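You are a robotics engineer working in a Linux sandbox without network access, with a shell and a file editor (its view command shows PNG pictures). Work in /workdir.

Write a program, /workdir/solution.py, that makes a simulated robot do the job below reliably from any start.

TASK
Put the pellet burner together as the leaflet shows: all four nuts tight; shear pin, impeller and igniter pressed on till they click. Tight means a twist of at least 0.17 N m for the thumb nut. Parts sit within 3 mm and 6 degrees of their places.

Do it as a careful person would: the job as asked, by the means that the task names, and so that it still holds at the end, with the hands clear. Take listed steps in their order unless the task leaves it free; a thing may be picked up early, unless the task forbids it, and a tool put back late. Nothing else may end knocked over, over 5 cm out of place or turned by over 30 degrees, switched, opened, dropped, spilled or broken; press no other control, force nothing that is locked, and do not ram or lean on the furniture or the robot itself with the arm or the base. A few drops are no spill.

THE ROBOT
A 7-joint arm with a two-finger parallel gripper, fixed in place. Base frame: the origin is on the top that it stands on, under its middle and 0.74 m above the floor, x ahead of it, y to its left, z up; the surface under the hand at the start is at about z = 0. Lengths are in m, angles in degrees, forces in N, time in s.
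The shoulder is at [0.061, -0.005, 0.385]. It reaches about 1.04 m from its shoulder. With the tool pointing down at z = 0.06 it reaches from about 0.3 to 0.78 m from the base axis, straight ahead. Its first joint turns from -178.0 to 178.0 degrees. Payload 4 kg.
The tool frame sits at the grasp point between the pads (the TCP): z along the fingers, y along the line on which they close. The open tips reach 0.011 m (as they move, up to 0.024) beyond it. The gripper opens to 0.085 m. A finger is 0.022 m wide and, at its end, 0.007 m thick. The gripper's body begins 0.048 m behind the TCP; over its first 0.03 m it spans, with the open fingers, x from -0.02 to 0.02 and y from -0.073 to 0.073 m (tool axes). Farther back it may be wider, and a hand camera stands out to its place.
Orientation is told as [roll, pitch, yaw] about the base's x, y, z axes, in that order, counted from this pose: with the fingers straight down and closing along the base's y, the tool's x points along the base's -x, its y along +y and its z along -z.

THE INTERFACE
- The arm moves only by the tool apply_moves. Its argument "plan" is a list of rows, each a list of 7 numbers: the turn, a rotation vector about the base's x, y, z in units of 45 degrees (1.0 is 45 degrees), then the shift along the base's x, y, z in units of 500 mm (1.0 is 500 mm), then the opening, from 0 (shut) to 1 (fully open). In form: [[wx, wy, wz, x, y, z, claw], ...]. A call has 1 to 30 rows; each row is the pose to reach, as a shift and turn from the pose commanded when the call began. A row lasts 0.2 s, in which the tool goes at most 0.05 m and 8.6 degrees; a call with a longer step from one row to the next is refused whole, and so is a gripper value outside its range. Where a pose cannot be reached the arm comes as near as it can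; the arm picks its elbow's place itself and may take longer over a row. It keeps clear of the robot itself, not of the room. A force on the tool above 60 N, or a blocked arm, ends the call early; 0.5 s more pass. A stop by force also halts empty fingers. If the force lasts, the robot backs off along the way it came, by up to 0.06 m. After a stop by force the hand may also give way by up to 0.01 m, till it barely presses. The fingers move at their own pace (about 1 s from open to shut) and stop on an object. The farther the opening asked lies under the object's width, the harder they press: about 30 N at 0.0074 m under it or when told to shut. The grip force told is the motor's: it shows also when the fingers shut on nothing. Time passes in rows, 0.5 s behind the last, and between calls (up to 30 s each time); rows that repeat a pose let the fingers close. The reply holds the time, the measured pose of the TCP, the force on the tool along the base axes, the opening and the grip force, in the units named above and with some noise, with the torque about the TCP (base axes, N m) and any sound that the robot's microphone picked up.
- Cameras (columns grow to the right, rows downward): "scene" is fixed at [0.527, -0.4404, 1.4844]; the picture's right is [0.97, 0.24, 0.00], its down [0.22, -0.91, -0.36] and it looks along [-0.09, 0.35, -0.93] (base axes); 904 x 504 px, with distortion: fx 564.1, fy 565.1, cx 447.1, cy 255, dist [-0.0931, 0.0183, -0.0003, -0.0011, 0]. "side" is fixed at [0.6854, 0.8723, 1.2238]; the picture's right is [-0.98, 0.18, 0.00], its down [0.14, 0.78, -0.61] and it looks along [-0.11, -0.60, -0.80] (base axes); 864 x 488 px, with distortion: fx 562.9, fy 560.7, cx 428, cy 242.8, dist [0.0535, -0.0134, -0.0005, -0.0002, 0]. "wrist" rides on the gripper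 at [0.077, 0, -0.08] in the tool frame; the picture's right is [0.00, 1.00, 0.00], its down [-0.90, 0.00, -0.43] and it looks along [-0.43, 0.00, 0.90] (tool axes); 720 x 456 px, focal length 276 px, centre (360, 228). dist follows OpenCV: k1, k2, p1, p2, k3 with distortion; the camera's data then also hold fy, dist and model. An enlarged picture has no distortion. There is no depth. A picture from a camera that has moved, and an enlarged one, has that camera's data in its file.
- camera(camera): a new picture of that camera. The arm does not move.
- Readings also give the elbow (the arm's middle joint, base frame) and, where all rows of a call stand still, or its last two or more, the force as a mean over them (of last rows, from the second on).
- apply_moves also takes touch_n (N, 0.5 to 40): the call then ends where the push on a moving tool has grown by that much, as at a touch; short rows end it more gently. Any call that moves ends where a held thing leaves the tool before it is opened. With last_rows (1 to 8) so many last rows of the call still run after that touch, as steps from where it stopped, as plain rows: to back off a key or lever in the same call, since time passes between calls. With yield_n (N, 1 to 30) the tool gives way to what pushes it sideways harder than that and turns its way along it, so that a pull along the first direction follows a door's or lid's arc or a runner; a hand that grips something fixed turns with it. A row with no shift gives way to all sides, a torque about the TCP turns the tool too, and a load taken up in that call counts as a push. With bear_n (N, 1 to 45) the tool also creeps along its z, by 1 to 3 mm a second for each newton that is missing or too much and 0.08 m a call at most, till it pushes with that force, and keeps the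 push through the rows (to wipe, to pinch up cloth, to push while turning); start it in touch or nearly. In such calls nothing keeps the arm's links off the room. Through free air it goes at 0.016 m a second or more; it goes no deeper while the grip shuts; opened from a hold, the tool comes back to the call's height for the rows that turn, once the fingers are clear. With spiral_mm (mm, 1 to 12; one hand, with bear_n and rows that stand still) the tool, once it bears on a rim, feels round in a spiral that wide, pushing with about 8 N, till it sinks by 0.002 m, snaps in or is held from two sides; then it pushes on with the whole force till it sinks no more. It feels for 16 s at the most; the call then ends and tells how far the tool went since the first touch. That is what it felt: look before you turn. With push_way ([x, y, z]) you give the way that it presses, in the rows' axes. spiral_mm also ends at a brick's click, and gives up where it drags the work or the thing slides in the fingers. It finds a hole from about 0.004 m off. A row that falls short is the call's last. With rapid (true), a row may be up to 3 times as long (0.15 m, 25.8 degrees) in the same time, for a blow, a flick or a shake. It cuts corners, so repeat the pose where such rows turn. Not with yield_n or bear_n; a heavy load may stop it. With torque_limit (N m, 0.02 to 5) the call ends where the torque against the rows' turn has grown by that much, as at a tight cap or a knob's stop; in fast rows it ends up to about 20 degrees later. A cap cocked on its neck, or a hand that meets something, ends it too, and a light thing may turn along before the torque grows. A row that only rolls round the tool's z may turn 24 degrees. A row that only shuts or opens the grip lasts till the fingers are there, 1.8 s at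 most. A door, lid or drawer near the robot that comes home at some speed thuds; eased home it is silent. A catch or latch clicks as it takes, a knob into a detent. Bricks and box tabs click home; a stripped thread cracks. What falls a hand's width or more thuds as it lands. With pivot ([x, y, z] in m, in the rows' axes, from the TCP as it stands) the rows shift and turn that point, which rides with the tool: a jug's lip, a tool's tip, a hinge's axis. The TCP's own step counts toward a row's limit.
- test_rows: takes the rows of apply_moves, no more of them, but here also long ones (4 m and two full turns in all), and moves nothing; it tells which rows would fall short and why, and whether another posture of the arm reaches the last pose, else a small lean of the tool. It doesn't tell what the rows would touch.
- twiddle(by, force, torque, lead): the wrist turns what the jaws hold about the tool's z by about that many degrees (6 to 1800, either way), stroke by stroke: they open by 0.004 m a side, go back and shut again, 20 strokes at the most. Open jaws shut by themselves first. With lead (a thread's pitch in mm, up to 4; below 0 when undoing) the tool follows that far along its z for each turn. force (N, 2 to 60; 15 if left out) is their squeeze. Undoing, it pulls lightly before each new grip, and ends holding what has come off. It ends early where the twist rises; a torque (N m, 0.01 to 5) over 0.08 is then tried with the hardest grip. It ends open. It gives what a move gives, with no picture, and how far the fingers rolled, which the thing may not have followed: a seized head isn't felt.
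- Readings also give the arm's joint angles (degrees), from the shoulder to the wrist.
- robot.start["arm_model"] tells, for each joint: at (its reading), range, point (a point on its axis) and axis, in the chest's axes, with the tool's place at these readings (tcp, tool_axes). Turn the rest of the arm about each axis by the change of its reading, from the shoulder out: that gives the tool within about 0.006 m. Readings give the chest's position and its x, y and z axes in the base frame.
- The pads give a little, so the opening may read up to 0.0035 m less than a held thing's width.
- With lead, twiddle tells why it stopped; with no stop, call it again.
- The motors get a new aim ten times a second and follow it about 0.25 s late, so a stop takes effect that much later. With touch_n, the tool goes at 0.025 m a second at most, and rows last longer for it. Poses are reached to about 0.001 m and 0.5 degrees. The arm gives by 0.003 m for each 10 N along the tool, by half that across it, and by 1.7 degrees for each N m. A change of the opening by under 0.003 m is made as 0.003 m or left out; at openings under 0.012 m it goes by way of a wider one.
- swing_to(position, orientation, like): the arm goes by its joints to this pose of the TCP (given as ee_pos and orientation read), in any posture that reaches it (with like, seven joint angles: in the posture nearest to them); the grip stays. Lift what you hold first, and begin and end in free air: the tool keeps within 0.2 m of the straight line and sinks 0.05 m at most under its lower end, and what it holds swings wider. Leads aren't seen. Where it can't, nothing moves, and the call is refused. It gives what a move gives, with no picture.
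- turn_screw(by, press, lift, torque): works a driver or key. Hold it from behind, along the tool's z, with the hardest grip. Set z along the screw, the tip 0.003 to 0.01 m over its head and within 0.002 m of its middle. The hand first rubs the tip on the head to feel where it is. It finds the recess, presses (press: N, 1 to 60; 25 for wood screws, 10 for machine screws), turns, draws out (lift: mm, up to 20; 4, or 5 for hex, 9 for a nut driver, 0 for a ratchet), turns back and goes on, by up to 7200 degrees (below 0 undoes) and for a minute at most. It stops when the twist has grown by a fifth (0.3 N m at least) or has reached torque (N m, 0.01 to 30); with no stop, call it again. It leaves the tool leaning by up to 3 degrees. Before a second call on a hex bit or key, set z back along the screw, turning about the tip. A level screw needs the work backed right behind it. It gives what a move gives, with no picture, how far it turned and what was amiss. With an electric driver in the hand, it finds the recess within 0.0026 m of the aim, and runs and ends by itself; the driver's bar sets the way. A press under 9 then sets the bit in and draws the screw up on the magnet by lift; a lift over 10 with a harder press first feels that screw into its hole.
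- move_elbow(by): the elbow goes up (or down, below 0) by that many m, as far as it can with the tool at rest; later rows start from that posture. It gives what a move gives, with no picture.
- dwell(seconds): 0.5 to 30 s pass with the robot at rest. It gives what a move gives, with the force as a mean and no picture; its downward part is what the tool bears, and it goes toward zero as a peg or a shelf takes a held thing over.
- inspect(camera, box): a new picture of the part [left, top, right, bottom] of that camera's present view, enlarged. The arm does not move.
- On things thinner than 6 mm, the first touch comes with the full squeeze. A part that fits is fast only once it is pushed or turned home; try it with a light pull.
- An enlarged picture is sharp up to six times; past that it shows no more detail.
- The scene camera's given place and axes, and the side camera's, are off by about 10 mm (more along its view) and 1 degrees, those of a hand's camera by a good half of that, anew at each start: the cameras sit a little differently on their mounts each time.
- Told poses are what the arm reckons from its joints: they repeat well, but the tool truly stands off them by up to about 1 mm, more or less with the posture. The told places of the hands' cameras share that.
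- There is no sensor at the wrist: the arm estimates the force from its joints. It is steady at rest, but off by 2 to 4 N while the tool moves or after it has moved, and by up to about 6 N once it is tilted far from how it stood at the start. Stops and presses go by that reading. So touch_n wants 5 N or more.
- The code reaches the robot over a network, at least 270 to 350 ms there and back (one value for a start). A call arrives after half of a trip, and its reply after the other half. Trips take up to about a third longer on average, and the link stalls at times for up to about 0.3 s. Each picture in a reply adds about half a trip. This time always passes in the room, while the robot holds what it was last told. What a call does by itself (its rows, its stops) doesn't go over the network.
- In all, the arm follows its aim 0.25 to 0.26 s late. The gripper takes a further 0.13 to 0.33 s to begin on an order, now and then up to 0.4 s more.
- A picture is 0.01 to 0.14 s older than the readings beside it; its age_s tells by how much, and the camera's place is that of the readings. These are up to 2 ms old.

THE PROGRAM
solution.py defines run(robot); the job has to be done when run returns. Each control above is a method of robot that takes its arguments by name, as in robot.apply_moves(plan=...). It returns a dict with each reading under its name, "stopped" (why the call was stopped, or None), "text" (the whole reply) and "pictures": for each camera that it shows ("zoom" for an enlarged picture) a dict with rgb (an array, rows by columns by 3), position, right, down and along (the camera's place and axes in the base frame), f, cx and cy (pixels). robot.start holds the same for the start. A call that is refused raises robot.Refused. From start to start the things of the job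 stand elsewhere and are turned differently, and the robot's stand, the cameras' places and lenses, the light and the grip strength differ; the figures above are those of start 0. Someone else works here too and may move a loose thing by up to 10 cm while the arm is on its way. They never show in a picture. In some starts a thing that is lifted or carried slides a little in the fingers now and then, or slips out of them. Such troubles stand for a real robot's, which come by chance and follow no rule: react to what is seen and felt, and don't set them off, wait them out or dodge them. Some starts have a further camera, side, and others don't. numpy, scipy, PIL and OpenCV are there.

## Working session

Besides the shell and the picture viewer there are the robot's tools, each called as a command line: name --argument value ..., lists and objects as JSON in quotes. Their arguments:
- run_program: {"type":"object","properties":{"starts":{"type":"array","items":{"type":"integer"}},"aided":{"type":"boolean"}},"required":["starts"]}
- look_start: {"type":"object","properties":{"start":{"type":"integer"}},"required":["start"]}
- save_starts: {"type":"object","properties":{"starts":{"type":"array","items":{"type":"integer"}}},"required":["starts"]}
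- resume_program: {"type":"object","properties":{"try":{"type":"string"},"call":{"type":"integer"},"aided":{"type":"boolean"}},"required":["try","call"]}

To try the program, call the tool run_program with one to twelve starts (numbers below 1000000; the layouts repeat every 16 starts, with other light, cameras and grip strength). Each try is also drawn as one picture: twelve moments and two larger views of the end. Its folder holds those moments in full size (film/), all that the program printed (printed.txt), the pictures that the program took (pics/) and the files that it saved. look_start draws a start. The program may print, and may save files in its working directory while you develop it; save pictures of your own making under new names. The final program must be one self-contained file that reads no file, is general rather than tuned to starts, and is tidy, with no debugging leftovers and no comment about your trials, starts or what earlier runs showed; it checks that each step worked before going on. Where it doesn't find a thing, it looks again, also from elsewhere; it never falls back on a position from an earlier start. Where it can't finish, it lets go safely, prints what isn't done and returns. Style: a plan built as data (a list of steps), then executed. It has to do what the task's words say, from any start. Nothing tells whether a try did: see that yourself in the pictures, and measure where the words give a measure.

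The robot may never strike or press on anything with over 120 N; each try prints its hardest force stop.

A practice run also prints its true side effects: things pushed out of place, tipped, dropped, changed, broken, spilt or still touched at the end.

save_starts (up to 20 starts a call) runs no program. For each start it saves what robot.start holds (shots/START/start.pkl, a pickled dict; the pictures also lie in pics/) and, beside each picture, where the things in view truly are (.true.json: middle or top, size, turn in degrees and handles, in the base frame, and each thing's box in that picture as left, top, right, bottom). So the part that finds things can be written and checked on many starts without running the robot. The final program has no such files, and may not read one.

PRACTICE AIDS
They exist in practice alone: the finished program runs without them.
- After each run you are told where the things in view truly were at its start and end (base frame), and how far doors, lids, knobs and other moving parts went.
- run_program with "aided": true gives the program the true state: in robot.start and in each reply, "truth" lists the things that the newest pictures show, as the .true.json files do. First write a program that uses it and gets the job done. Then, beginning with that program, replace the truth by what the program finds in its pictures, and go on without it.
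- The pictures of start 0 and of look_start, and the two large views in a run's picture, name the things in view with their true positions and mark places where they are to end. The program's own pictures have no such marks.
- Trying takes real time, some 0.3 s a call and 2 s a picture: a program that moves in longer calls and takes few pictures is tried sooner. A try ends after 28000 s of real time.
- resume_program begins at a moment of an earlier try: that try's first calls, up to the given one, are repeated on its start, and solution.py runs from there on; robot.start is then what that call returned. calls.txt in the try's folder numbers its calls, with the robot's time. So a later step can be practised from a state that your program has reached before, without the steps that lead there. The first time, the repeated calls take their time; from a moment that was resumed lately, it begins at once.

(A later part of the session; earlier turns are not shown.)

```bash
cd /workdir; ls; wc -l src/*.py dev/*.py; cat dev/build.sh; cat dev/z_log.py; cat dev/z_short.py dev/z_nonuts.py
```

```text
__pycache__
dev
pics
runs
shots
solution.py
src
start0
    85 src/a_head.py
   108 src/b_shapes.py
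   176 src/c_parts.py
    98 src/c_z.py
   268 src/d_vision.py
    74 src/d_w_search.py
   196 src/e_arm.py
   300 src/f_bench.py
   116 src/g_hand.py
   208 src/h_scout.py
   371 src/i_fitter.py
    68 src/j_plan.py
    34 dev/base.py
    20 dev/cal.py
    18 dev/ch1.py
    14 dev/ch2.py
     8 dev/ch3.py
    19 dev/det.py
    16 dev/det2.py
    18 dev/geo.py
    65 dev/joint.py
    35 dev/kin.py
    38 dev/lib.py
    13 dev/mont.py
    34 dev/obst.py
    20 dev/ortho.py
    43 dev/parts1.py
    11 dev/parts2.py
    43 dev/parts3.py
    15 dev/parts4.py
    14 dev/parts5.py
    66 dev/plan.py
    81 dev/shapefit.py
     4 dev/sub.py
     8 dev/t.py
    63 dev/z_log.py
     1 dev/z_nonuts.py
     1 dev/z_short.py
    23 dev/z_small.py
    55 dev/z_survey.py
  2848 total
#!/bin/bash
# usage: build.sh [extra dev file ...]   concatenates src/[a-y]_*.py (+ extras) into solution.py
cd /workdir
python - "$@" <<'PY'
import glob,sys
files=sorted(glob.glob('src/[a-y]_*.py'))+sys.argv[1:]
open('solution.py','w').write('\n\n\n'.join(open(f).read().strip('\n') for f in files)+'\n')
PY
python -m py_compile solution.py && wc -l solution.py
import resource, time, traceback, pickle
np.set_printoptions(precision=2, suppress=True, linewidth=200)
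_LOG = open('log.txt', 'w')
_NAMES = {'fire pot': 'pot', 'flame spreader': 'spreader', 'combustion fan': 'fan', 'fan guard': 'guard', 'auger motor': 'motor', 'nylon bearing': 'bearing', 'auger': 'auger', 'auger cover': 'cover', 'pellet funnel': 'funnel', 'thumb nut': 'nut', 'cooling impeller': 'impeller', 'igniter rod': 'igniter', 'shear pin': 'pin'}
_S = dict(n=0, pic=0, truth=[], t=0)
def log(*a):
    print(f"[{_S['n']} {_S['t']:.0f}s]", *a, file=_LOG, flush=True)
def _show(T): return f"({T[0,3]*1e3:.1f} {T[1,3]*1e3:.1f} {T[2,3]*1e3:.1f} | {np.round(turn_of(pose(yaw=-yaw_of(T))@T)[:2],1)} {yaw_of(T):.1f})"
def _diff(A, B): return f"d{(A[:3,3]-B[:3,3])*1e3} r{turn_of(A@inverse(B))}"
def _vs(thing):
    c = [t for t in _S['truth'] if _NAMES.get(t['name']) == thing.kind.name]
    if not c: return ''
    t = min(c, key=lambda t: np.linalg.norm(thing.middle - t['centre']))
    return f"vs-truth {(thing.middle - t['centre'])*1e3} yaw {wrap(yaw_of(thing.pose)-t['yaw'], thing.kind.period or 1):.0f} tilt {t['tilt']}"
class _Robot:
    def __init__(s, r): s.r, s.start, s.Refused = r, r.start, r.Refused
    def __getattr__(s, name):
        def f(**kw):
            _S['n'] += 1
            try: rep = getattr(s.r, name)(**kw)
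            except s.Refused as e:
                log('REFUSED', name, str(e)[:300]); raise
            if rep.get('truth'): _S['truth'] = rep['truth']['things'] if isinstance(rep['truth'], dict) else rep['truth']
            if 't' in rep: _S['t'] = rep['t']
            if 'ee_pos' in rep:
                opts = {k: v for k, v in kw.items() if k not in ('plan', 'position', 'orientation', 'like')}
                extra = [l for l in rep['text'].split('\n') if l.split(':')[0] not in ('t', 'ee_pos', 'orientation', 'force', 'moment', 'grip_width', 'grip_force', 'joint angles', 'elbow', 'chest position', 'chest axes', 'truth', "joints allow a turn about the tool's z of") and l.strip()]
                log('   .', name, len(kw.get('plan', [])) or '', opts or '', 'p', (np.array(rep['ee_pos']) * 1e3).round(1), 'F', np.round(rep['force'], 0), 'Mz %.2f' % rep['moment'][2], 'w %.1f' % (rep['grip_width'] * 1e3), 'g %.0f' % rep['grip_force'], 'q', np.round(rep['joint angles']).astype(int), 'STOP' if rep['stopped'] else '', ' | '.join(extra).replace('; the commanded pose now lies on the row\'s line, as far along as the tool got', '').replace('the force on the tool changed by as much as was asked', 'touch')[:600])
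            return rep
        return f
def _wrap(cls, name, after=None, before=None):
    old = getattr(cls, name)
    def new(self, *a, **k):
        t0 = time.process_time()
        b = before(self, *a, **k) if before else None
        try: r = old(self, *a, **k)
        except Trouble as e:
            raise
        if after: log(name, after(self, r, b, *a, **k), '' if time.process_time() - t0 < 2 else 'cpu %.0f' % (time.process_time() - t0))
        return r
    setattr(cls, name, new)
_wrap(Scout, 'set_up', lambda s, r, b: f"{_show(s.bench.chassis)} mount {s.hand.mount[:3,3]*1e3} {turn_of(s.hand.mount)}")
_wrap(Scout, 'survey', lambda s, r, b, *a: f"stations {len(s.stations)} " + ' '.join(f"{t.kind.name}:{t.score:.2f}" for t in s.bench.things))
_wrap(Scout, 'look_round', lambda s, r, b, t: str(t*1e3))
_wrap(Scout, 'refit', lambda s, r, b, t, *a: f"{t.kind.name} {r:.2f} {_show(t.pose)} {_diff(t.pose, b)} {_vs(t)}", lambda s, t, *a: t.pose)
_wrap(Fitter, 'choose', lambda s, r, b: f"== {s.step.part} " + (f"hold {_show(r[1].coming @ inverse(pose(rotation=FINGERS_DOWN)))} w {r[1].width*1e3:.0f} cost {r[1].cost:.1f} open {r[2]*1e3:.0f}" if r else 'NONE'))
_wrap(Fitter, 'gauge', lambda s, r, b, v: f"{_diff(s.hand.in_hand, b)} m {np.round(match(*s.hand.load.body, [v], s.bench.bodies([s.hand.load])), 2)} {_vs(s.hand.load)}", lambda s, v: s.hand.in_hand)
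_wrap(Fitter, 'sight_seat', lambda s, r, b, v: f"{_diff(s.seat(), b)} mouth {(s.mouth()-s.seat())[:2,3]*1e3} m {np.round(match(CHASSIS, s.bench.chassis, v, [t.body for t in s.bench.things]), 2)}", lambda s, v: s.seat())
_wrap(Fitter, 'sink', lambda s, r, b, by: f"by {by:.1f} -> {s.height_of(s.hand.load):.1f} off {(s.hand.load.pose - s.seat())[:2,3]*1e3}")
_wrap(Fitter, 'check', lambda s, r, b, t, th: f"sits {t.kind.name} {t.score:.2f} {_show(inverse(s.bench.chassis) @ t.pose)} {_diff(t.pose, s.seated_like(t))} {_vs(t)}")
_wrap(Fitter, 'push_clear', lambda s, r, b, t: '')
_match = match
def match(model, T, views, others=()):
    _S['last'] = _match(model, T, views, others)
    return _S['last']
_wrap(Fitter, 'lay_aside', lambda s, r, b: '')
print = lambda *a, _p=print, **k: _p(*a, **k) if k else (_p(*a), log('PRINT', *a))
_run = run
def run(robot):
    try: _run(_Robot(robot))
    except Exception:
        log(traceback.format_exc()); print(traceback.format_exc()[-600:])
    log('END rss', resource.getrusage(0).ru_maxrss // 1000, 'cpu', int(time.process_time()))
PLAN = [s for s in PLAN if s.part not in ('nut', 'fan', 'guard')]
PLAN[3:7] = []
```

```bash
cd /workdir; cat src/i_fitter.py src/j_plan.py
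```

```text
# ---------------------------------------------------------------- taking and fitting parts

TOUCH = 6.0                # N
PRESSES = (18, 28, 38)     # N, tried in turn on a part that has to click
CLICKS = ('click', 'snap')
HOVER = 8.0                # mm between a carried part and its seat's entry while it is lined up
TIGHT = 0.27               # N m
PITCH = 1.0                # mm


@dataclass
class Release:
    """How a part is let go: its turn in the seat, how many mm above it, and the opening."""
    turn: np.ndarray
    drop: float
    opening: float


class Fitter:
    """Carries out one step of the plan.  After a Trouble, fit goes on from wherever the part then is."""

    def __init__(self, hand, scout, step):
        self.hand, self.scout, self.bench, self.step = hand, scout, hand.bench, step
        self.parkings = self.entries = self.fastenings = 0

    def fit(self):
        step = self.step
        waiting = [thing for thing in self.bench.named(step.part) if self.in_place(thing, step.tight)]
        if waiting and not self.hand.load and self.fastenings < 2:
            thing = waiting[0]
        else:
            self.take()
            thing, self.fastenings = self.put_in(), 0
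        self.check(thing, step.tight)
        if step.fasten:
            self.fastenings += 1
            getattr(self, step.fasten)(thing)
            self.check(thing, 0)
        thing.pose = shifted(self.seated_like(thing), (thing.pose - self.seat())[:3, 3] * [1, 1, 0])
        thing.seated = inverse(self.bench.chassis) @ thing.pose

    # ---- the seat

    def seat(self):
        hosts = self.bench.named(self.step.host, fitted=True)
        host = hosts[0].pose if hosts else self.bench.chassis
        return pose(host[:3, 3], yaw=yaw_of(host)) @ self.step.seat

    def mouth(self):
        """The seat, moved sideways under the hole of the step's guide."""
        guides, seat = self.bench.named(self.step.guide, fitted=True), self.seat()
        return shifted(seat, (guides[0].pose - seat)[:3, 3] * [1, 1, 0]) if guides else seat

    def seated_like(self, thing):
        """The pose in the seat that is headed as the thing is now."""
        seat = min((self.seat() @ alike for alike in thing.kind.alike), key=lambda T: angle_between(T, thing.pose))
        return turned(seat, turn_of(thing.pose @ inverse(seat)) * UP, seat[:3, 3])

    def height_of(self, thing):
        """How many mm the thing stands over its seat."""
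        return (thing.pose - self.seat())[2, 3] / MM

    def in_place(self, thing, too_high):
        miss = (thing.pose - self.seat())[:3, 3] / MM
        miss[2] -= np.clip(miss[2], 0, too_high)
        seats = [self.seated_like(thing)] if thing.kind.period <= 60 else [self.seat() @ alike for alike in thing.kind.alike]
        return np.linalg.norm(miss) < 2.6 and min(angle_between(T, thing.pose) for T in seats) < (8 if too_high else 5)

    def sight_seat(self, views):
        """Measures the chassis and the parts that the seat is on from here."""
        bench = self.bench
        others = [thing.body for thing in bench.things]
        bench.place_chassis(refine(CHASSIS, bench.chassis, views, spread(2, 2, 1, 0.02, 0.02, 0.3), (3, 2, 1.2, 0.8, 0.8), others))
        for host in bench.named(self.step.host, fitted=True) + bench.named(self.step.guide, fitted=True):
            host.pose = refine(*host.body, views, spread(0.7, 0.7, 0.2, 0.1, 0.1, 1), (2, 1.2, 0.8, 0.6), bench.bodies([host]))

    def check(self, thing, too_high):
        """Makes sure, by looking from here and if need be from elsewhere, that a part which has been let go is in place."""
        hand, model, guess = self.hand, thing.kind.model, self.seated_like(thing)
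        lifts, others = np.arange(-2, 12, 0.7)[:, None] * MM * UP, self.bench.bodies([thing])
        for attempt in range(3):
            thing.pose = guess
            if attempt:
                hand.travel(hand.viewpoint(thing.middle, 0.22, attempt))
            view = hand.look(thing.corners, 0.012)
            scores = scan(model, guess, lifts, view, MM, model.radius / 25, others) - 8 * abs(lifts[:, 2] - 0.6 * too_high * MM)
            thing.pose = refine(model, shifted(guess, lifts[scores.argmax()]), [view], spread(0.7, 0.7, 1.5, 1, 1, 2),
                                (2.5, 1.8, 1.2, 0.8, 0.8), others)
            thing.score = match(model, thing.pose, [view], others)[0] / thing.kind.usual
            if thing.score > LIKELY and self.in_place(thing, too_high):
                return
        self.scout.follow_up(thing)
        raise Trouble(f'the {thing.kind.name} does not sit in its place')

    # ---- choosing a hold

    def release_for(self, thing, hold, known):
        """The cost of fitting a thing that is held so, and how to let go of it; known keeps what was worked out."""
        seat, drops, best = self.seat(), self.step.drops, (np.inf, None)
        for drop, alike in itertools.product(drops, thing.kind.alike):
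            tool, fall = shifted(seat, drop * MM * UP) @ alike @ hold.tool, 2 * drop / max(4, *drops)
            if fall < best[0] and -tool[2, 2] > STEEPEST:
                key = (tuple(np.round(tool[:3] * [300, 300, 300, 3000]).ravel()), hold.width)
                if key not in known:
                    known[key] = set_cost(self.bench, thing, tool, hold.width)
                cost, opening = known[key]
                if cost + fall < best[0]:
                    best = (cost + fall, Release(alike, drop, opening))
        return best

    def release(self):
        """How to let go of the load in its seat; None if it cannot be fitted as it is held."""
        return self.release_for(self.hand.load, self.hand.hold(), {})[1]

    def choose(self):
        """The part for this step, a hold on it and the opening to come with.  If no hold lets it be fitted well,
        the hold is one with which it can be laid down better.  None if there is no hold at all."""
        known, things = {}, self.bench.named(self.step.part)

        def to_seat(option):
            later = self.release_for(*option, known)[0]
            cost, opening = pick_cost(self.bench, *option) if np.isfinite(later) else (np.inf, None)
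            return cost + later, opening

        def to_table(option):
            later = best_rest(option[0].kind, option[1])[0]
            cost, opening = pick_cost(self.bench, *option) if np.isfinite(later) else (np.inf, None)
            return cost + later, opening

        best = None
        for rolled in (False, True):
            if best is None or best[0] > 6:
                options = [(hold.cost, (thing, hold)) for thing in things for hold in possible_holds(thing, rolled)]
                best = cheapest(options, to_seat, best)
                best = cheapest([(cost + 7 + 5 * self.parkings, option) for cost, option in options], to_table, best)
        return best and (*best[1], best[2])

    def fitting_holds(self, thing):
        """Some of the best holds with which the thing, lying as it does, could be fitted."""
        known, holds = {}, sorted(possible_holds(thing, False), key=lambda hold: hold.cost)
        good = (hold for hold in holds if self.release_for(thing, hold, known)[0] < 5)
        return list(itertools.islice(good, 0, 72 if thing.kind.period <= 60 else 12, 6 if thing.kind.period <= 60 else 1))

    # ---- taking

    def take(self):
        """Ends with the part in the hand, held so that it can be fitted."""
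        hand = self.hand
        if hand.load and hand.holds() and self.entries < 2 and self.release() and hand.lift_off():
            return
        for _ in range(5):
            self.free_hand()
            if not self.bench.named(self.step.part):
                self.scout.survey(fallen=True)
            choice = self.choose()
            if choice is None:
                self.push_clear(self.bench.named(self.step.part)[0])
            else:
                self.fetch(*choice)
                if self.release():
                    return
        raise Trouble(f'the {self.step.part} cannot be held so that it fits')

    def reach_in(self, hover, tool):
        hand = self.hand
        hand.go([hover, between(hover, tool, 0.25)])
        if not hand.follow([tool], step=0.005, touch_n=TOUCH):
            hand.go([hover])
            self.scout.look_round(tool[:3, 3])
            raise Trouble('the fingers met something on their way')

    def fetch(self, thing, hold, opening):
        hand, name = self.hand, thing.kind.name
        hand.travel(hover_over(thing, thing.pose @ hold.coming))
        hand.grip(opening)
        if self.scout.refit(thing, hand.look(thing.corners, 0.03), 12 * MM) < LIKELY:
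            self.scout.find_again(thing)
            raise Trouble(f'the {name} was not where it had been')
        cost, opening = pick_cost(self.bench, thing, hold, 0.2 * MM)
        if not np.isfinite(cost):
            raise Trouble(f'the {name} needs another hold')
        if abs(opening - hand.opening) > MM:
            hand.grip(opening)
        tool = thing.pose @ hold.coming
        hover = hover_over(thing, tool)
        self.reach_in(hover, tool)
        miss = (inverse(hand.tool) @ tool)[:3, 3] * [1, 0, 1]
        hand.load_width, self.entries = hold.width, 0
        hand.grip(0.0)
        if not hand.holds():
            hand.grip(opening)
            hand.go([hover])
            raise Trouble(f'the fingers did not close on the {name}')
        hand.load, hand.in_hand = thing, pose(miss) @ inverse(hold.tool)
        self.scout.in_stand.discard(name)
        if not hand.lift_off():
            raise Trouble(f'the {name} did not come up')
        self.gauge(hand.look(thing.corners, 0.015))

    def push_clear(self, thing):
        """Pushes a thing that cannot be held where it lies to a freer place."""
        hand = self.hand
        tool, shift = best_push(self.bench, thing)
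        hand.travel(backed(tool, 0.08))
        hand.grip(0.0)
        self.reach_in(backed(tool, 0.08), tool)
        hand.follow([shifted(tool, shift)], step=0.005, touch_n=SNAG)
        thing.pose = shifted(thing.pose, (hand.tool - tool)[:3, 3] * [1, 1, 0] - 0.006 * unit(shift))
        back = shifted(hand.aim, -0.006 * unit(shift))
        hand.go([back, backed(back, 0.08)])
        hand.grip(0.06)
        self.scout.follow_up(thing)

    def gauge(self, view):
        """Measures how the load lies in the fingers, where it may have slid."""
        hand, load = self.hand, self.hand.load
        model, axes, guess = load.kind.model, view.tool[:3, :3], view.tool @ hand.in_hand
        pads = apply(inverse(guess), view.tool[:3, 3] + 0.015 * axes[:, 2])
        shifts, slid = grid(0.012, 0, 0.012, step=MM) @ axes.T, guess
        for axis, angles in ((1, (5, 10, 16)), (0, (3, 6, 12, 18)), (2, (3, 6))):
            trials = []
            for angle in (0, *angles, *np.negative(angles)):
                T = turned(slid, angle * axes[:, axis], apply(slid, pads))
                scores = scan(model, T, shifts, view, MM, model.radius / 25, ()) - 4 * np.linalg.norm(shifts, axis=1)
                trials.append((scores.max() - abs(angle) / 400, shifted(T, shifts[scores.argmax()])))
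            slid = max(trials, key=lambda trial: trial[0])[1]
        others = self.bench.bodies([load])
        fits = [refine(model, T, [view], stray, (2.5, 1.8, 1.2, 0.8, 0.6, 0.6), others, axes, pivot=pads)
                for T, stray in ((guess, spread(1, 0.5, 0.4, 0.7, 1.2, 1)), (slid, spread(4, 1, 4, 2, 6, 2)))]
        scores = [match(model, T, [view], others)[0] / load.kind.usual for T in fits]
        best = int(scores[1] > scores[0] + 0.08)
        if scores[best] < 0.4:
            raise Trouble(f'the {load.kind.name} is not seen in the fingers')
        hand.in_hand, load.pose = inverse(view.tool) @ fits[best], fits[best]

    # ---- letting go

    def sink(self, by):
        """Lowers the load by that many mm, or until it bears."""
        hand = self.hand
        hand.follow([shifted(hand.aim, -by * MM * UP)], step=0.003, touch_n=TOUCH)
        if not hand.holds():
            raise Trouble(f'the {hand.load.kind.name} has left the fingers')

    def let_go(self, opening, back=0.02):
        hand, thing = self.hand, self.hand.load
        hand.load = None
        hand.grip(opening)
        hand.go([backed(hand.aim, back)], step=0.015)
        return thing

    def lay_aside(self):
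        """Lays the load on a free place of the table, as nearly upright as its hold allows."""
        hand, load, hold = self.hand, self.hand.load, self.hand.hold()
        _, rest, stays = best_rest(load.kind, hold)
        if rest is None:
            rest = shifted(load.pose, -load.middle * [1, 1, 0] - load.corners[:, 2].min() * UP)
        load.pose = pose(load.middle * [1, 1, 0]) @ rest
        place, opening = parking_place(self.bench, load, hold, rest, self.fitting_holds(load) if stays else [])
        hand.travel(shifted(place, 0.025 * UP) @ hold.tool)
        self.sink(28)
        self.parkings += 1
        self.scout.follow_up(self.let_go(opening, 0.05))

    def free_hand(self):
        """Gets rid of what the hand still holds, or finds what it has lost."""
        hand = self.hand
        if hand.load and hand.holds() and hand.lift_off():
            self.lay_aside()
        elif hand.load:
            self.scout.follow_up(self.let_go(min(hand.load_width + 0.01, FULL_OPENING), 0.04))

    # ---- putting in

    def line_up(self):
        """Brings the load over the mouth of its seat, and tells how to let go of it."""
        hand, load = self.hand, self.hand.load
        for _ in range(4):
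            release = self.release()
            if release is None:
                raise Trouble(f'the {load.kind.name} cannot be fitted as it is held')
            above = at_mm(0, 0, self.step.entry + HOVER) @ release.turn
            hand.travel(self.mouth() @ above @ inverse(hand.in_hand), touch_n=TOUCH + 3)
            close = hand.look(np.vstack([load.corners, load.corners - HOVER * MM * UP]), 0.008)
            self.gauge(close)
            self.sight_seat([close, hand.look()])
            wanted = self.mouth() @ above
            if apart(wanted, load.pose) < 2.5 * MM and angle_between(wanted, load.pose) < 2.5:
                return release
        raise Trouble(f'the {load.kind.name} does not come into line')

    def pass_down(self, over, start, end, low_enough):
        """Takes the load to start mm above the pose over and lowers it to end; on a rim it feels round for the way in.
        Tells whether it came low enough."""
        hand, load = self.hand, self.hand.load
        tool = shifted(over, start * MM * UP) @ inverse(hand.in_hand)
        hand.go([tool])
        hand.settle(tool)
        self.sink(self.height_of(load) - end)
        if self.height_of(load) > low_enough and self.step.feel:
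            hand.send([hand.aim] * 2, bear_n=8, spiral_mm=3, push_way=[0, 0, -1])
            self.sink(self.height_of(load) - end)
        return self.height_of(load) <= low_enough

    def put_in(self):
        """Lowers the load into its seat as far as it goes freely, and lets go of it."""
        hand, step = self.hand, self.step
        self.entries += 1
        for _ in range(3):
            release, hand.told = self.line_up(), ''
            start, through = max(step.entry, release.drop) + 2.5, True
            if step.guide:
                through = self.pass_down(self.mouth() @ release.turn, start, step.entry / 2, step.entry / 2 + 2)
                start = self.height_of(hand.load)
            if through and self.pass_down(self.seat() @ release.turn, start, release.drop or -2.5, release.drop + step.tight + 2):
                return self.let_go(release.opening)
            hand.go([shifted(hand.aim, (step.entry + HOVER - self.height_of(hand.load)) * MM * UP)], step=0.01)
        raise Trouble(f'the {step.part} does not go in')

    # ---- making fast

    def press_home(self, thing):
        """Presses on the part's top with the shut fingers until it clicks."""
        hand, bench = self.hand, self.bench
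        if hand.was_told(*CLICKS):
            return
        height = self.height_of(thing)
        poses = fingertip_poses(bench, apply(thing.pose, thing.kind.model.high * UP))
        best = cheapest([(cost + angle_between(T, hand.aim) / 200, T) for cost, T in poses],
                        lambda T: (0 if bench.hand_gap(shifted(T, -(height + 1) * MM * UP), 0, [thing]) > 3 * MM else np.inf, None))
        if best is None:
            raise Trouble(f'there is no room to press the {thing.kind.name}')
        tool = best[1]
        hand.go([backed(hand.aim, 0.015)])
        hand.travel(shifted(tool, 0.008 * UP))
        hand.grip(0.0)
        for force in PRESSES:
            if not hand.was_told(*CLICKS):
                hand.follow([shifted(tool, -(height + 3 + 0.35 * force) * MM * UP)], step=0.0015, touch_n=force)
        hand.go([shifted(tool, 0.015 * UP)])
        hand.grip(0.035)
        if not hand.was_told(*CLICKS):
            raise Trouble(f'the {thing.kind.name} does not click')

    def screw_down(self, nut):
        """Turns the nut down its stud, stroke by stroke, until two strokes in a row end at the full twist."""
        hand, stroke = self.hand, best_stroke(self.bench, nut)
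        width, angle = nut.kind.grips[0].width * MM, 15 * (len(stroke) - 1)
        height, sunk, stops = self.height_of(nut), 0.0, 0
        hand.travel(backed(stroke[0], 0.03))
        hand.grip(width + STROKE_PLAY)
        self.reach_in(backed(stroke[0], 0.03), stroke[0])
        while stops < 2 and sunk < height + 3:
            poses = [shifted(T, -min(sunk, height + 0.5) * MM * UP) for T in stroke]
            if angle_between(hand.aim, poses[0]) > 2:
                hand.go(poses[int(angle_between(hand.aim, poses[0]) / 15 + 0.5)::-1], angle=self.pace(stroke))
            hand.grip(0.0)
            near = sunk > height - 1.2
            whole = hand.follow(poses[1:], angle=4 if near else self.pace(stroke), torque_limit=TIGHT)
            turned_by = angle_between(hand.tool, poses[0])
            stops = 0 if whole else stops + 1 if turned_by < 40 else 1
            sunk += PITCH * turned_by / 360
            hand.grip(width + STROKE_PLAY)
        hand.go([backed(hand.aim, 0.025)])
        nut.pose = shifted(nut.pose, -min(sunk, height) * MM * UP)
        if stops < 2 or sunk < height - 1.5:
            raise Trouble('the nut does not come tight')

    @staticmethod
    def pace(stroke):
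        return 22 if tool_tilt(stroke[0]) < 1 else 8
# ---------------------------------------------------------------- the plan

@dataclass
class Step:
    part: str
    seat: np.ndarray        # on the host, or else on the chassis
    entry: float            # mm over the seat at which the part first meets something
    host: str = None
    guide: str = None       # a part whose hole it passes on its way to the seat
    fasten: str = None      # the method of Fitter that makes it fast
    tight: float = 0.0      # mm over the seat at which it may stand until then
    drops: tuple = (0,)     # mm over the seat at which it may be let go
    feel: bool = True       # whether it may be slid about on a rim to find the way in


PLAN = [
    Step('fan', at_mm(*FAN_AT, 0), 46),
    Step('pot', at_mm(*POT_AT, -45), 45),
    Step('guard', at_mm(*FAN_AT, 25), 21),
    *(Step('nut', at_mm(*at, 33), 13, fasten='screw_down', tight=6.5) for at in FAN_STUDS),
    *(Step('nut', at_mm(*at, 3), 14.2, fasten='screw_down', tight=6.5) for at in POT_STUDS),
    Step('bearing', at_mm(-63.7, AXIS, 0), 7),
    Step('motor', at_mm(-145.6, AXIS, 0), 16.1),
    Step('auger', at_mm(43.1, 0, 18.4), 17, 'motor', drops=(0, 4, 6, 8, 10, 12, 14), feel=False),
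    Step('impeller', at_mm(0, 6, 62.5), 12.1, 'motor', fasten='press_home', tight=3),
    Step('pin', at_mm(43.1, 0, 6.5), 17.8, 'motor', 'auger', fasten='press_home', tight=2.5),
    Step('cover', at_mm(12, AXIS, 0), 32),
    Step('igniter', at_mm(*IGNITER_AT, -48), 48, fasten='press_home', tight=8),
    Step('spreader', at_mm(0, 0, 50.8), 8.5, 'pot'),
    Step('funnel', at_mm(-34.2, 0, 39), 8, 'cover'),
]
ATTEMPTS = 10


def carry_out(fitter):
    for _ in range(ATTEMPTS):
        try:
            return fitter.fit()
        except Trouble as trouble:
            print(f'{fitter.step.part}: {trouble}')
    raise Trouble(f'the {fitter.step.part} could not be fitted')


def withdraw(hand, fitter):
    """Lays down what is held and takes the hand up and clear."""
    with contextlib.suppress(Trouble):
        if hand.load and hand.holds():
            fitter.free_hand()
    with contextlib.suppress(Trouble):
        if hand.load:
            fitter.let_go(min(hand.load_width + 0.01, FULL_OPENING))
        hand.go([raised(hand.aim, hand.aim[2, 3] + 0.06), hand.kinematics.within_reach(raised(hand.aim, 0.3))])


def run(robot):
    hand = Hand(robot)
    scout, fitter, left = Scout(hand), None, list(PLAN)
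    try:
        scout.set_up()
        scout.survey()
        while left:
            fitter = Fitter(hand, scout, left[0])
            carry_out(fitter)
            left.pop(0)
        print('The burner is put together.')
    except Trouble as trouble:
        print(f'Stopped, as {trouble}. Not fitted: {", ".join(step.part for step in left)}.')
    withdraw(hand, fitter)
```

```bash
cd /workdir; dev/build.sh dev/z_log.py dev/z_short.py; cat src/a_head.py src/c_z.py src/g_hand.py
```

```text
2152 solution.py
"""Assembles the pellet burner as its leaflet shows.

Every part is found by fitting an edge model to wrist-camera pictures, picked up, measured again in the
fingers, lined up with its seat and set down by touch.  Lengths are in m (models in mm), angles in degrees.
"""
import contextlib
import functools
import itertools
from dataclasses import dataclass

import cv2
import numpy as np
from scipy.optimize import least_squares
from scipy.spatial import ConvexHull
from scipy.spatial.transform import Rotation

MM = 0.001
UP = np.array([0.0, 0.0, 1.0])


# ---------------------------------------------------------------- poses

def unit(v):
    v = np.asarray(v, float)
    return v / np.maximum(np.linalg.norm(v, axis=-1, keepdims=True), 1e-12)


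def turn(vector):
    """Rotation matrix of a rotation vector in degrees."""
    return cv2.Rodrigues(np.radians(np.asarray(vector, float)))[0]


def turn_of(matrix):
    """Rotation vector in degrees of a rotation matrix (or of a pose)."""
    return Rotation.from_matrix(matrix[:3, :3]).as_rotvec(degrees=True)


def pose(place=(0, 0, 0), rotation=None, yaw=0.0):
    T = np.eye(4)
    T[:3, :3] = turn([0, 0, yaw]) if rotation is None else rotation
    T[:3, 3] = place
    return T


def inverse(T):
    return pose(-T[:3, :3].T @ T[:3, 3], T[:3, :3].T)


def apply(T, points):
    return np.asarray(points, float) @ T[:3, :3].T + T[:3, 3]


def shifted(T, by):
    return pose(T[:3, 3] + by, T[:3, :3])


def turned(T, vector, about):
    return pose(about, turn(vector)) @ shifted(T, -about)


def yaw_of(T):
    return np.degrees(np.arctan2(T[1, 0], T[0, 0]))


def tilt_of(T):
    return np.degrees(np.arccos(np.clip(T[2, 2], -1, 1)))


def wrap(angle, period=360.0):
    return (angle + period / 2) % period - period / 2


def heading(angle):
    return np.array([np.cos(np.radians(angle)), np.sin(np.radians(angle)), 0.0])


def apart(A, B):
    """Distance between the origins of two poses."""
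    return float(np.linalg.norm(A[:3, 3] - B[:3, 3]))


def angle_between(A, B):
    return float(np.linalg.norm(turn_of(B @ inverse(A))))


# ---------------------------------------------------------------- kinds of things and how to hold them

ANY_WAY, SQUARE, ALONG_X, ALONG_Y = tuple(range(0, 360, 10)), (0, 90, 180, 270), (0, 180), (90, 270)


@dataclass
class Grip:
    """Pads that close to width along one of the headings, on centre, their tips depth below it (mm, part's frame)."""
    width: float
    centre: tuple
    depth: float
    headings: tuple
    cost: float = 0.0
    slides: tuple = (0,)           # other places for the pads along the faces
    roll: int = 18                 # how far the hand may come leaning over one finger
    lean: int = 180                # how far it may lean about the line between the pads
    span: float = 0.0              # how much of the part's length the pads have to cover
    frames: tuple = (np.eye(4),)   # the places on the part at which all this holds


def auger_grips():
    """By its square end, or across two flights wherever they are uppermost."""
    along_flight = tuple(pose([angle / 15 * MM, 0, 0], turn([angle, 0, 0])) for angle in range(-270, 90, 5))
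    faces = (np.eye(4), pose(rotation=turn([90, 0, 0])))
    return (Grip(12, (19, 0, 0), 4, ALONG_Y, slides=(0, -3, 3, -6, 6), roll=6, span=20, frames=faces),
            Grip(26, (95, 0, 10.4), 3.6, (22, 202), 1, roll=6, lean=0, frames=along_flight))


@dataclass(eq=False)
class Kind:
    name: str
    model: Model
    colour: str
    period: int            # the turn after which it looks and fits the same; 0 if it is round
    usual: float           # how well a clear picture of it matches
    balance: tuple = ()    # its centre of mass, in mm
    grips: tuple = ()
    count: int = 1
    rolls: bool = False    # whether it may lie rolled about its length, and fits upside down too

    def alike(self):
        """The turns with which it sits in its place as well."""
        yaws = ANY_WAY if self.period <= 60 else range(0, 360, self.period)
        return [pose(yaw=yaw) for yaw in yaws] + [pose(rotation=turn([180, 0, 0]))] * self.rolls

    def rests(self):
        """The poses in which it can lie on a level surface, from upright to upside down."""
        if not self.grips:
            return [np.eye(4)]
        if self.rolls:
            return [pose(-self.model.wire[:, 2].min() * UP, turn([roll, 0, 0])) for roll in (0, 30, -30, 60, -60, 90)]
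        points, rests = self.model.wire, {}
        for normal in np.unique(ConvexHull(points).equations[:, :3].round(3), axis=0):
            tilt, side = np.degrees([np.arccos(np.clip(-normal[2], -1, 1)), np.arctan2(normal[1], normal[0])])
            T = pose(rotation=turn([0, tilt, 0])) @ pose(yaw=-side * (1 < tilt < 179))
            lying, (x, y, _) = apply(T, points) / MM, apply(T, self.balance)
            foot = cv2.convexHull(np.float32(lying[lying[:, 2] < lying[:, 2].min() + 0.4, :2]))
            if cv2.pointPolygonTest(foot, (x, y), True) > -1 and cv2.arcLength(foot, True) > 20:
                T = T if self.period else pose(rotation=turn([0, tilt, 0]))
                key = round(tilt / 12), round(wrap(side + 1, self.period or 1) / 25) * (6 < tilt < 174)
                rests.setdefault(key, []).append((cv2.contourArea(foot), shifted(T, -lying[:, 2].min() * MM * UP)))
        return [max(rests[key], key=lambda rest: rest[0])[1] for key in sorted(rests)]


KINDS = {kind.name: kind for kind in (
    Kind('fan', fan_model(), 'dark', 90, 0.66, (0, 0, 12), (Grip(60, (0, 0, 16), 8, SQUARE, slides=(0, -17, 17)),)),
    Kind('pot', pot_model(), 'dark', 180, 0.8, (0, 0, 28), (Grip(62.2, (0, 0, 54.5), 6.5, ANY_WAY, roll=12),)),
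    Kind('guard', guard_model(), 'blue', 90, 0.75, (0, 0, 4), (Grip(60, (0, 0, 5), 3, SQUARE, slides=(0, -21, 21), roll=0),)),
    Kind('nut', nut_model(), 'yellow', 0, 0.8, (0, 0, 15),
         (Grip(24.7, (0, 0, 17.4), 8, ANY_WAY), Grip(13.2, (0, 0, 5), 5, ANY_WAY, 1, roll=0)), count=4),
    Kind('bearing', bearing_model(), 'white', 180, 0.7, (0, 0, 12),
         (Grip(11.8, (0, 0, 17), 7.5, ALONG_X, 0.3), Grip(30, (0, 0, 19), 8.5, ALONG_Y))),
    Kind('motor', motor_model(), 'grey', 360, 0.76, (2, 0, 25),
         (Grip(49.4, (0, 0, 29), 10, ALONG_Y), Grip(42.8, (0, 0, 32), 6.5, ALONG_X, 0.5))),
    Kind('auger', auger_model(), 'steel', 360, 0.48, (88, 0, 0), auger_grips(), rolls=True),
    Kind('impeller', impeller_model(), 'white', 60, 0.68, (0, 0, 8),
         (Grip(16, (0, 0, 16.5), 5.8, ANY_WAY, roll=6), Grip(52.4, (0, 0, 4.8), 5, tuple(range(0, 360, 60)), 4, roll=0))),
    Kind('pin', pin_model(), 'red', 0, 0.7, (0, 0, 22),
         (Grip(17.7, (0, 0, 25), 5.3, ANY_WAY, roll=6), Grip(5.2, (0, 0, 8), 7, ANY_WAY, 1, roll=0))),
    Kind('igniter', igniter_model(), 'white', 0, 0.7, (0, 0, 47), (Grip(17.2, (0, 0, 62), 9, ANY_WAY, roll=6),)),
    Kind('cover', cover_model(), 'red', 360, 0.88, (0, 0, 27),
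         (Grip(48.8, (0, 0, 30), 10, ALONG_Y, slides=(0, -15, 15, -30, 30, -45, 45)),
          Grip(31.8, (-34.2, 0, 44), 3.7, ALONG_X, 1.5, roll=6))),
    Kind('spreader', spreader_model(), 'steel', 0, 0.72, (0, 0, 22),
         (Grip(54.8, (0, 0, 37), 8, ANY_WAY, roll=12), Grip(62.4, (0, 0, 10), 6, ANY_WAY, 3, roll=0))),
    Kind('funnel', funnel_model(), 'grey', 90, 0.8, (0, 0, 28),
         (Grip(52.2, (0, 0, 39), 8, SQUARE, slides=(0, -12, 12)), Grip(23.5, (0, 0, 4), 4, SQUARE, 2, roll=0))),
    Kind('stand', block_model(), 'wood', 360, 0.8),
    Kind('rest', rest_model(), 'wood', 360, 0.6),
    Kind('mug', mug_model(), 'yellow', 0, 0.7))}


def filled_stand(names):
    """The wooden stand as it looks with these parts in it."""
    heads = [piece.moved(IN_STAND[name]) for name in names for piece in KINDS[name].model.pieces[1:]]
    return Model(KINDS['stand'].model.pieces + heads)
# ---------------------------------------------------------------- moving among the things

LOOSE_HEIGHT = 0.105     # no loose thing is taller
TRAVEL_ROOM = 0.02
SNAG = 16.0              # N by which a lift may grow heavier


def raised(T, height):
    return shifted(T, max(0.0, height - T[2, 3]) * UP)


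class Hand(Arm):
    """The arm with the bench round it and the thing that it carries (load, at in_hand in the tool's frame)."""

    def __init__(self, robot):
        self.bench = self.load = self.in_hand = self.load_width = None
        super().__init__(robot)

    def note(self, reply):
        super().note(reply)
        if self.load:
            self.load.pose = self.tool @ self.in_hand
        return reply

    def holds(self):
        return self.reply['grip_force'] > 5 and -5 * MM < self.width - self.load_width < 9 * MM

    def hold(self):
        return Hold(None, inverse(self.in_hand), self.load_width)

    def room(self, tool):
        """How far the arm, the hand and its load stay from everything else with the tool there."""
        bench, load = self.bench, self.load
        gaps = [bench.hand_gap(tool, self.width, [load], TRAVEL_ROOM), bench.arm_gap(tool)]
        if load:
            gaps.append(gap(bounds(load.kind.model), tool @ self.in_hand, bench.obstacles([load]), TRAVEL_ROOM))
        return min(gaps)

    def hang(self, tool):
        """How far the hand and its load reach below the tool point."""
        points = (hand_boxes(self.width) * MM)[:, CORNER_PICKS].reshape(-1, 3)
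        if self.load:
            points = np.vstack([points, apply(self.in_hand, self.load.kind.model.corners)])
        return -(points @ tool[2, :3]).min()

    def route(self, goal):
        """The lowest way that passes over everything: poses to rise through, to swing through and to come down through."""
        kinematics, routes = self.kinematics, []
        heights = LOOSE_HEIGHT + max(self.hang(self.aim), self.hang(goal)) + np.array([0, 0.03, 0.06, 0.09, 0.13, 0.17, 0.22, 0.28])
        for outward, height in itertools.product((0, -0.12, 0.1, -0.25), heights):
            tops = [kinematics.within_reach(raised(T, height)) for T in (self.aim, goal)]
            ends = [kinematics.within_reach(shifted(T, outward * heading(kinematics.bearing(T[:3, 3])))) for T in tops]
            way = kinematics.way(*ends)
            aside = [T for top, end in zip(tops, ends) if outward for T in strides([end, top], 0.03, 90)]
            least = min(map(self.room, way + aside))
            if outward or min(T[2, 3] - self.hang(T) for T in way) < LOOSE_HEIGHT - 0.015:
                least = min(least, TRAVEL_ROOM / 2)
            legs = int(abs(kinematics.posture(way[-1])[0] - kinematics.posture(way[0])[0]) / 65) + 1
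            swings = [way[k] for k in np.linspace(0, len(way) - 1, legs + 1).astype(int)[1:]]
            routes.append((least, [tops[0], ends[0]], swings, tops[1]))
            if least >= (TRAVEL_ROOM / 2 if outward else TRAVEL_ROOM):
                break
        least, *legs = max(routes, key=lambda route: route[0])
        if least < 2 * MM:
            raise Trouble('there is no free way')
        return legs

    def travel(self, goal, **options):
        """Goes up, over and down to the goal; the options hold for the way down."""
        if np.linalg.norm((goal - self.aim)[:2, 3]) > 0.02 or angle_between(goal, self.aim) > 12:
            rise, swings, top = self.route(goal)
            if apart(rise[-1], self.aim) > 2 * MM:
                self.go([raised(self.aim, min(rise[0][2, 3], self.aim[2, 3] + 0.06)), *rise])
            for T in swings:
                self.swing(T)
            if apart(self.aim, goal) > 0.04:
                self.go([top, raised(goal, min(top[2, 3], goal[2, 3] + 0.035))])
        self.go([goal], **options)

    def lift_off(self):
        """Lifts the load clear of where it lies; from under the robot's plate it is drawn out sideways.
        False if it is caught on something."""
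        rises, model = [z * UP for z in np.arange(0.008, 0.11, 0.015)], self.load.kind.model
        path = [shifted(self.aim, rises[3])]

        def room(aside):
            poses = [shifted(self.aim, aside + rise) for rise in rises]
            reached = np.isfinite(self.kinematics.strain(poses[0]))
            return min(map(self.room, poses[1:])) + self.room(poses[0]) + self.room(between(self.aim, poses[0], 0.6)) + reached

        if min(gap(bounds(model), shifted(self.load.pose, rise), [(BASE, np.eye(4))], 0.01) for rise in rises) < 5 * MM:
            aside = max((length * heading(angle) for length in (0.03, 0.06) for angle in range(0, 360, 30)), key=room)
            path = [shifted(self.aim, shift) for shift in (rises[0], rises[0] + aside, rises[3] + aside)]
        return self.follow(path, step=0.005, touch_n=SNAG)

    def settle(self, T):
        """Takes out what the tool stands beside T."""
        for _ in range(3):
            miss = (T[:3, 3] - self.tool[:3, 3]) * [1, 1, 0]
            if np.linalg.norm(miss) > 0.4 * MM:
                self.go([shifted(self.aim, 0.55 * miss)])

    def viewpoint(self, place, distance, attempt=0):
        """A free tool pose whose camera looks at place from about that far; each attempt is from another side."""
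        options, bearing = [], self.kinematics.bearing(place)
        for side, lean, extra in itertools.product(range(-90, 91, 30), (25.5, 12, 0, 40), (0, 0.06, 0.13)):
            T = hand_pose([0, 0, 0], bearing + side, lean)
            camera = T @ WRIST_CAMERA
            wanted = shifted(T, place - (distance + extra) * camera[:3, 2] - camera[:3, 3])
            T = self.kinematics.within_reach(raised(wanted, LOOSE_HEIGHT + 0.03))
            cost = abs(side - (0, 60, -60)[attempt % 3]) / 90 + abs(lean - 25.5) / 30 + (extra + apart(T, wanted)) / 0.05
            options.append((cost + self.kinematics.strain(T), T))
        best = cheapest(options, lambda T: (0 if self.room(T) >= TRAVEL_ROOM else np.inf, None))
        if best is None:
            raise Trouble('there is nowhere to look from')
        return best[1]
```

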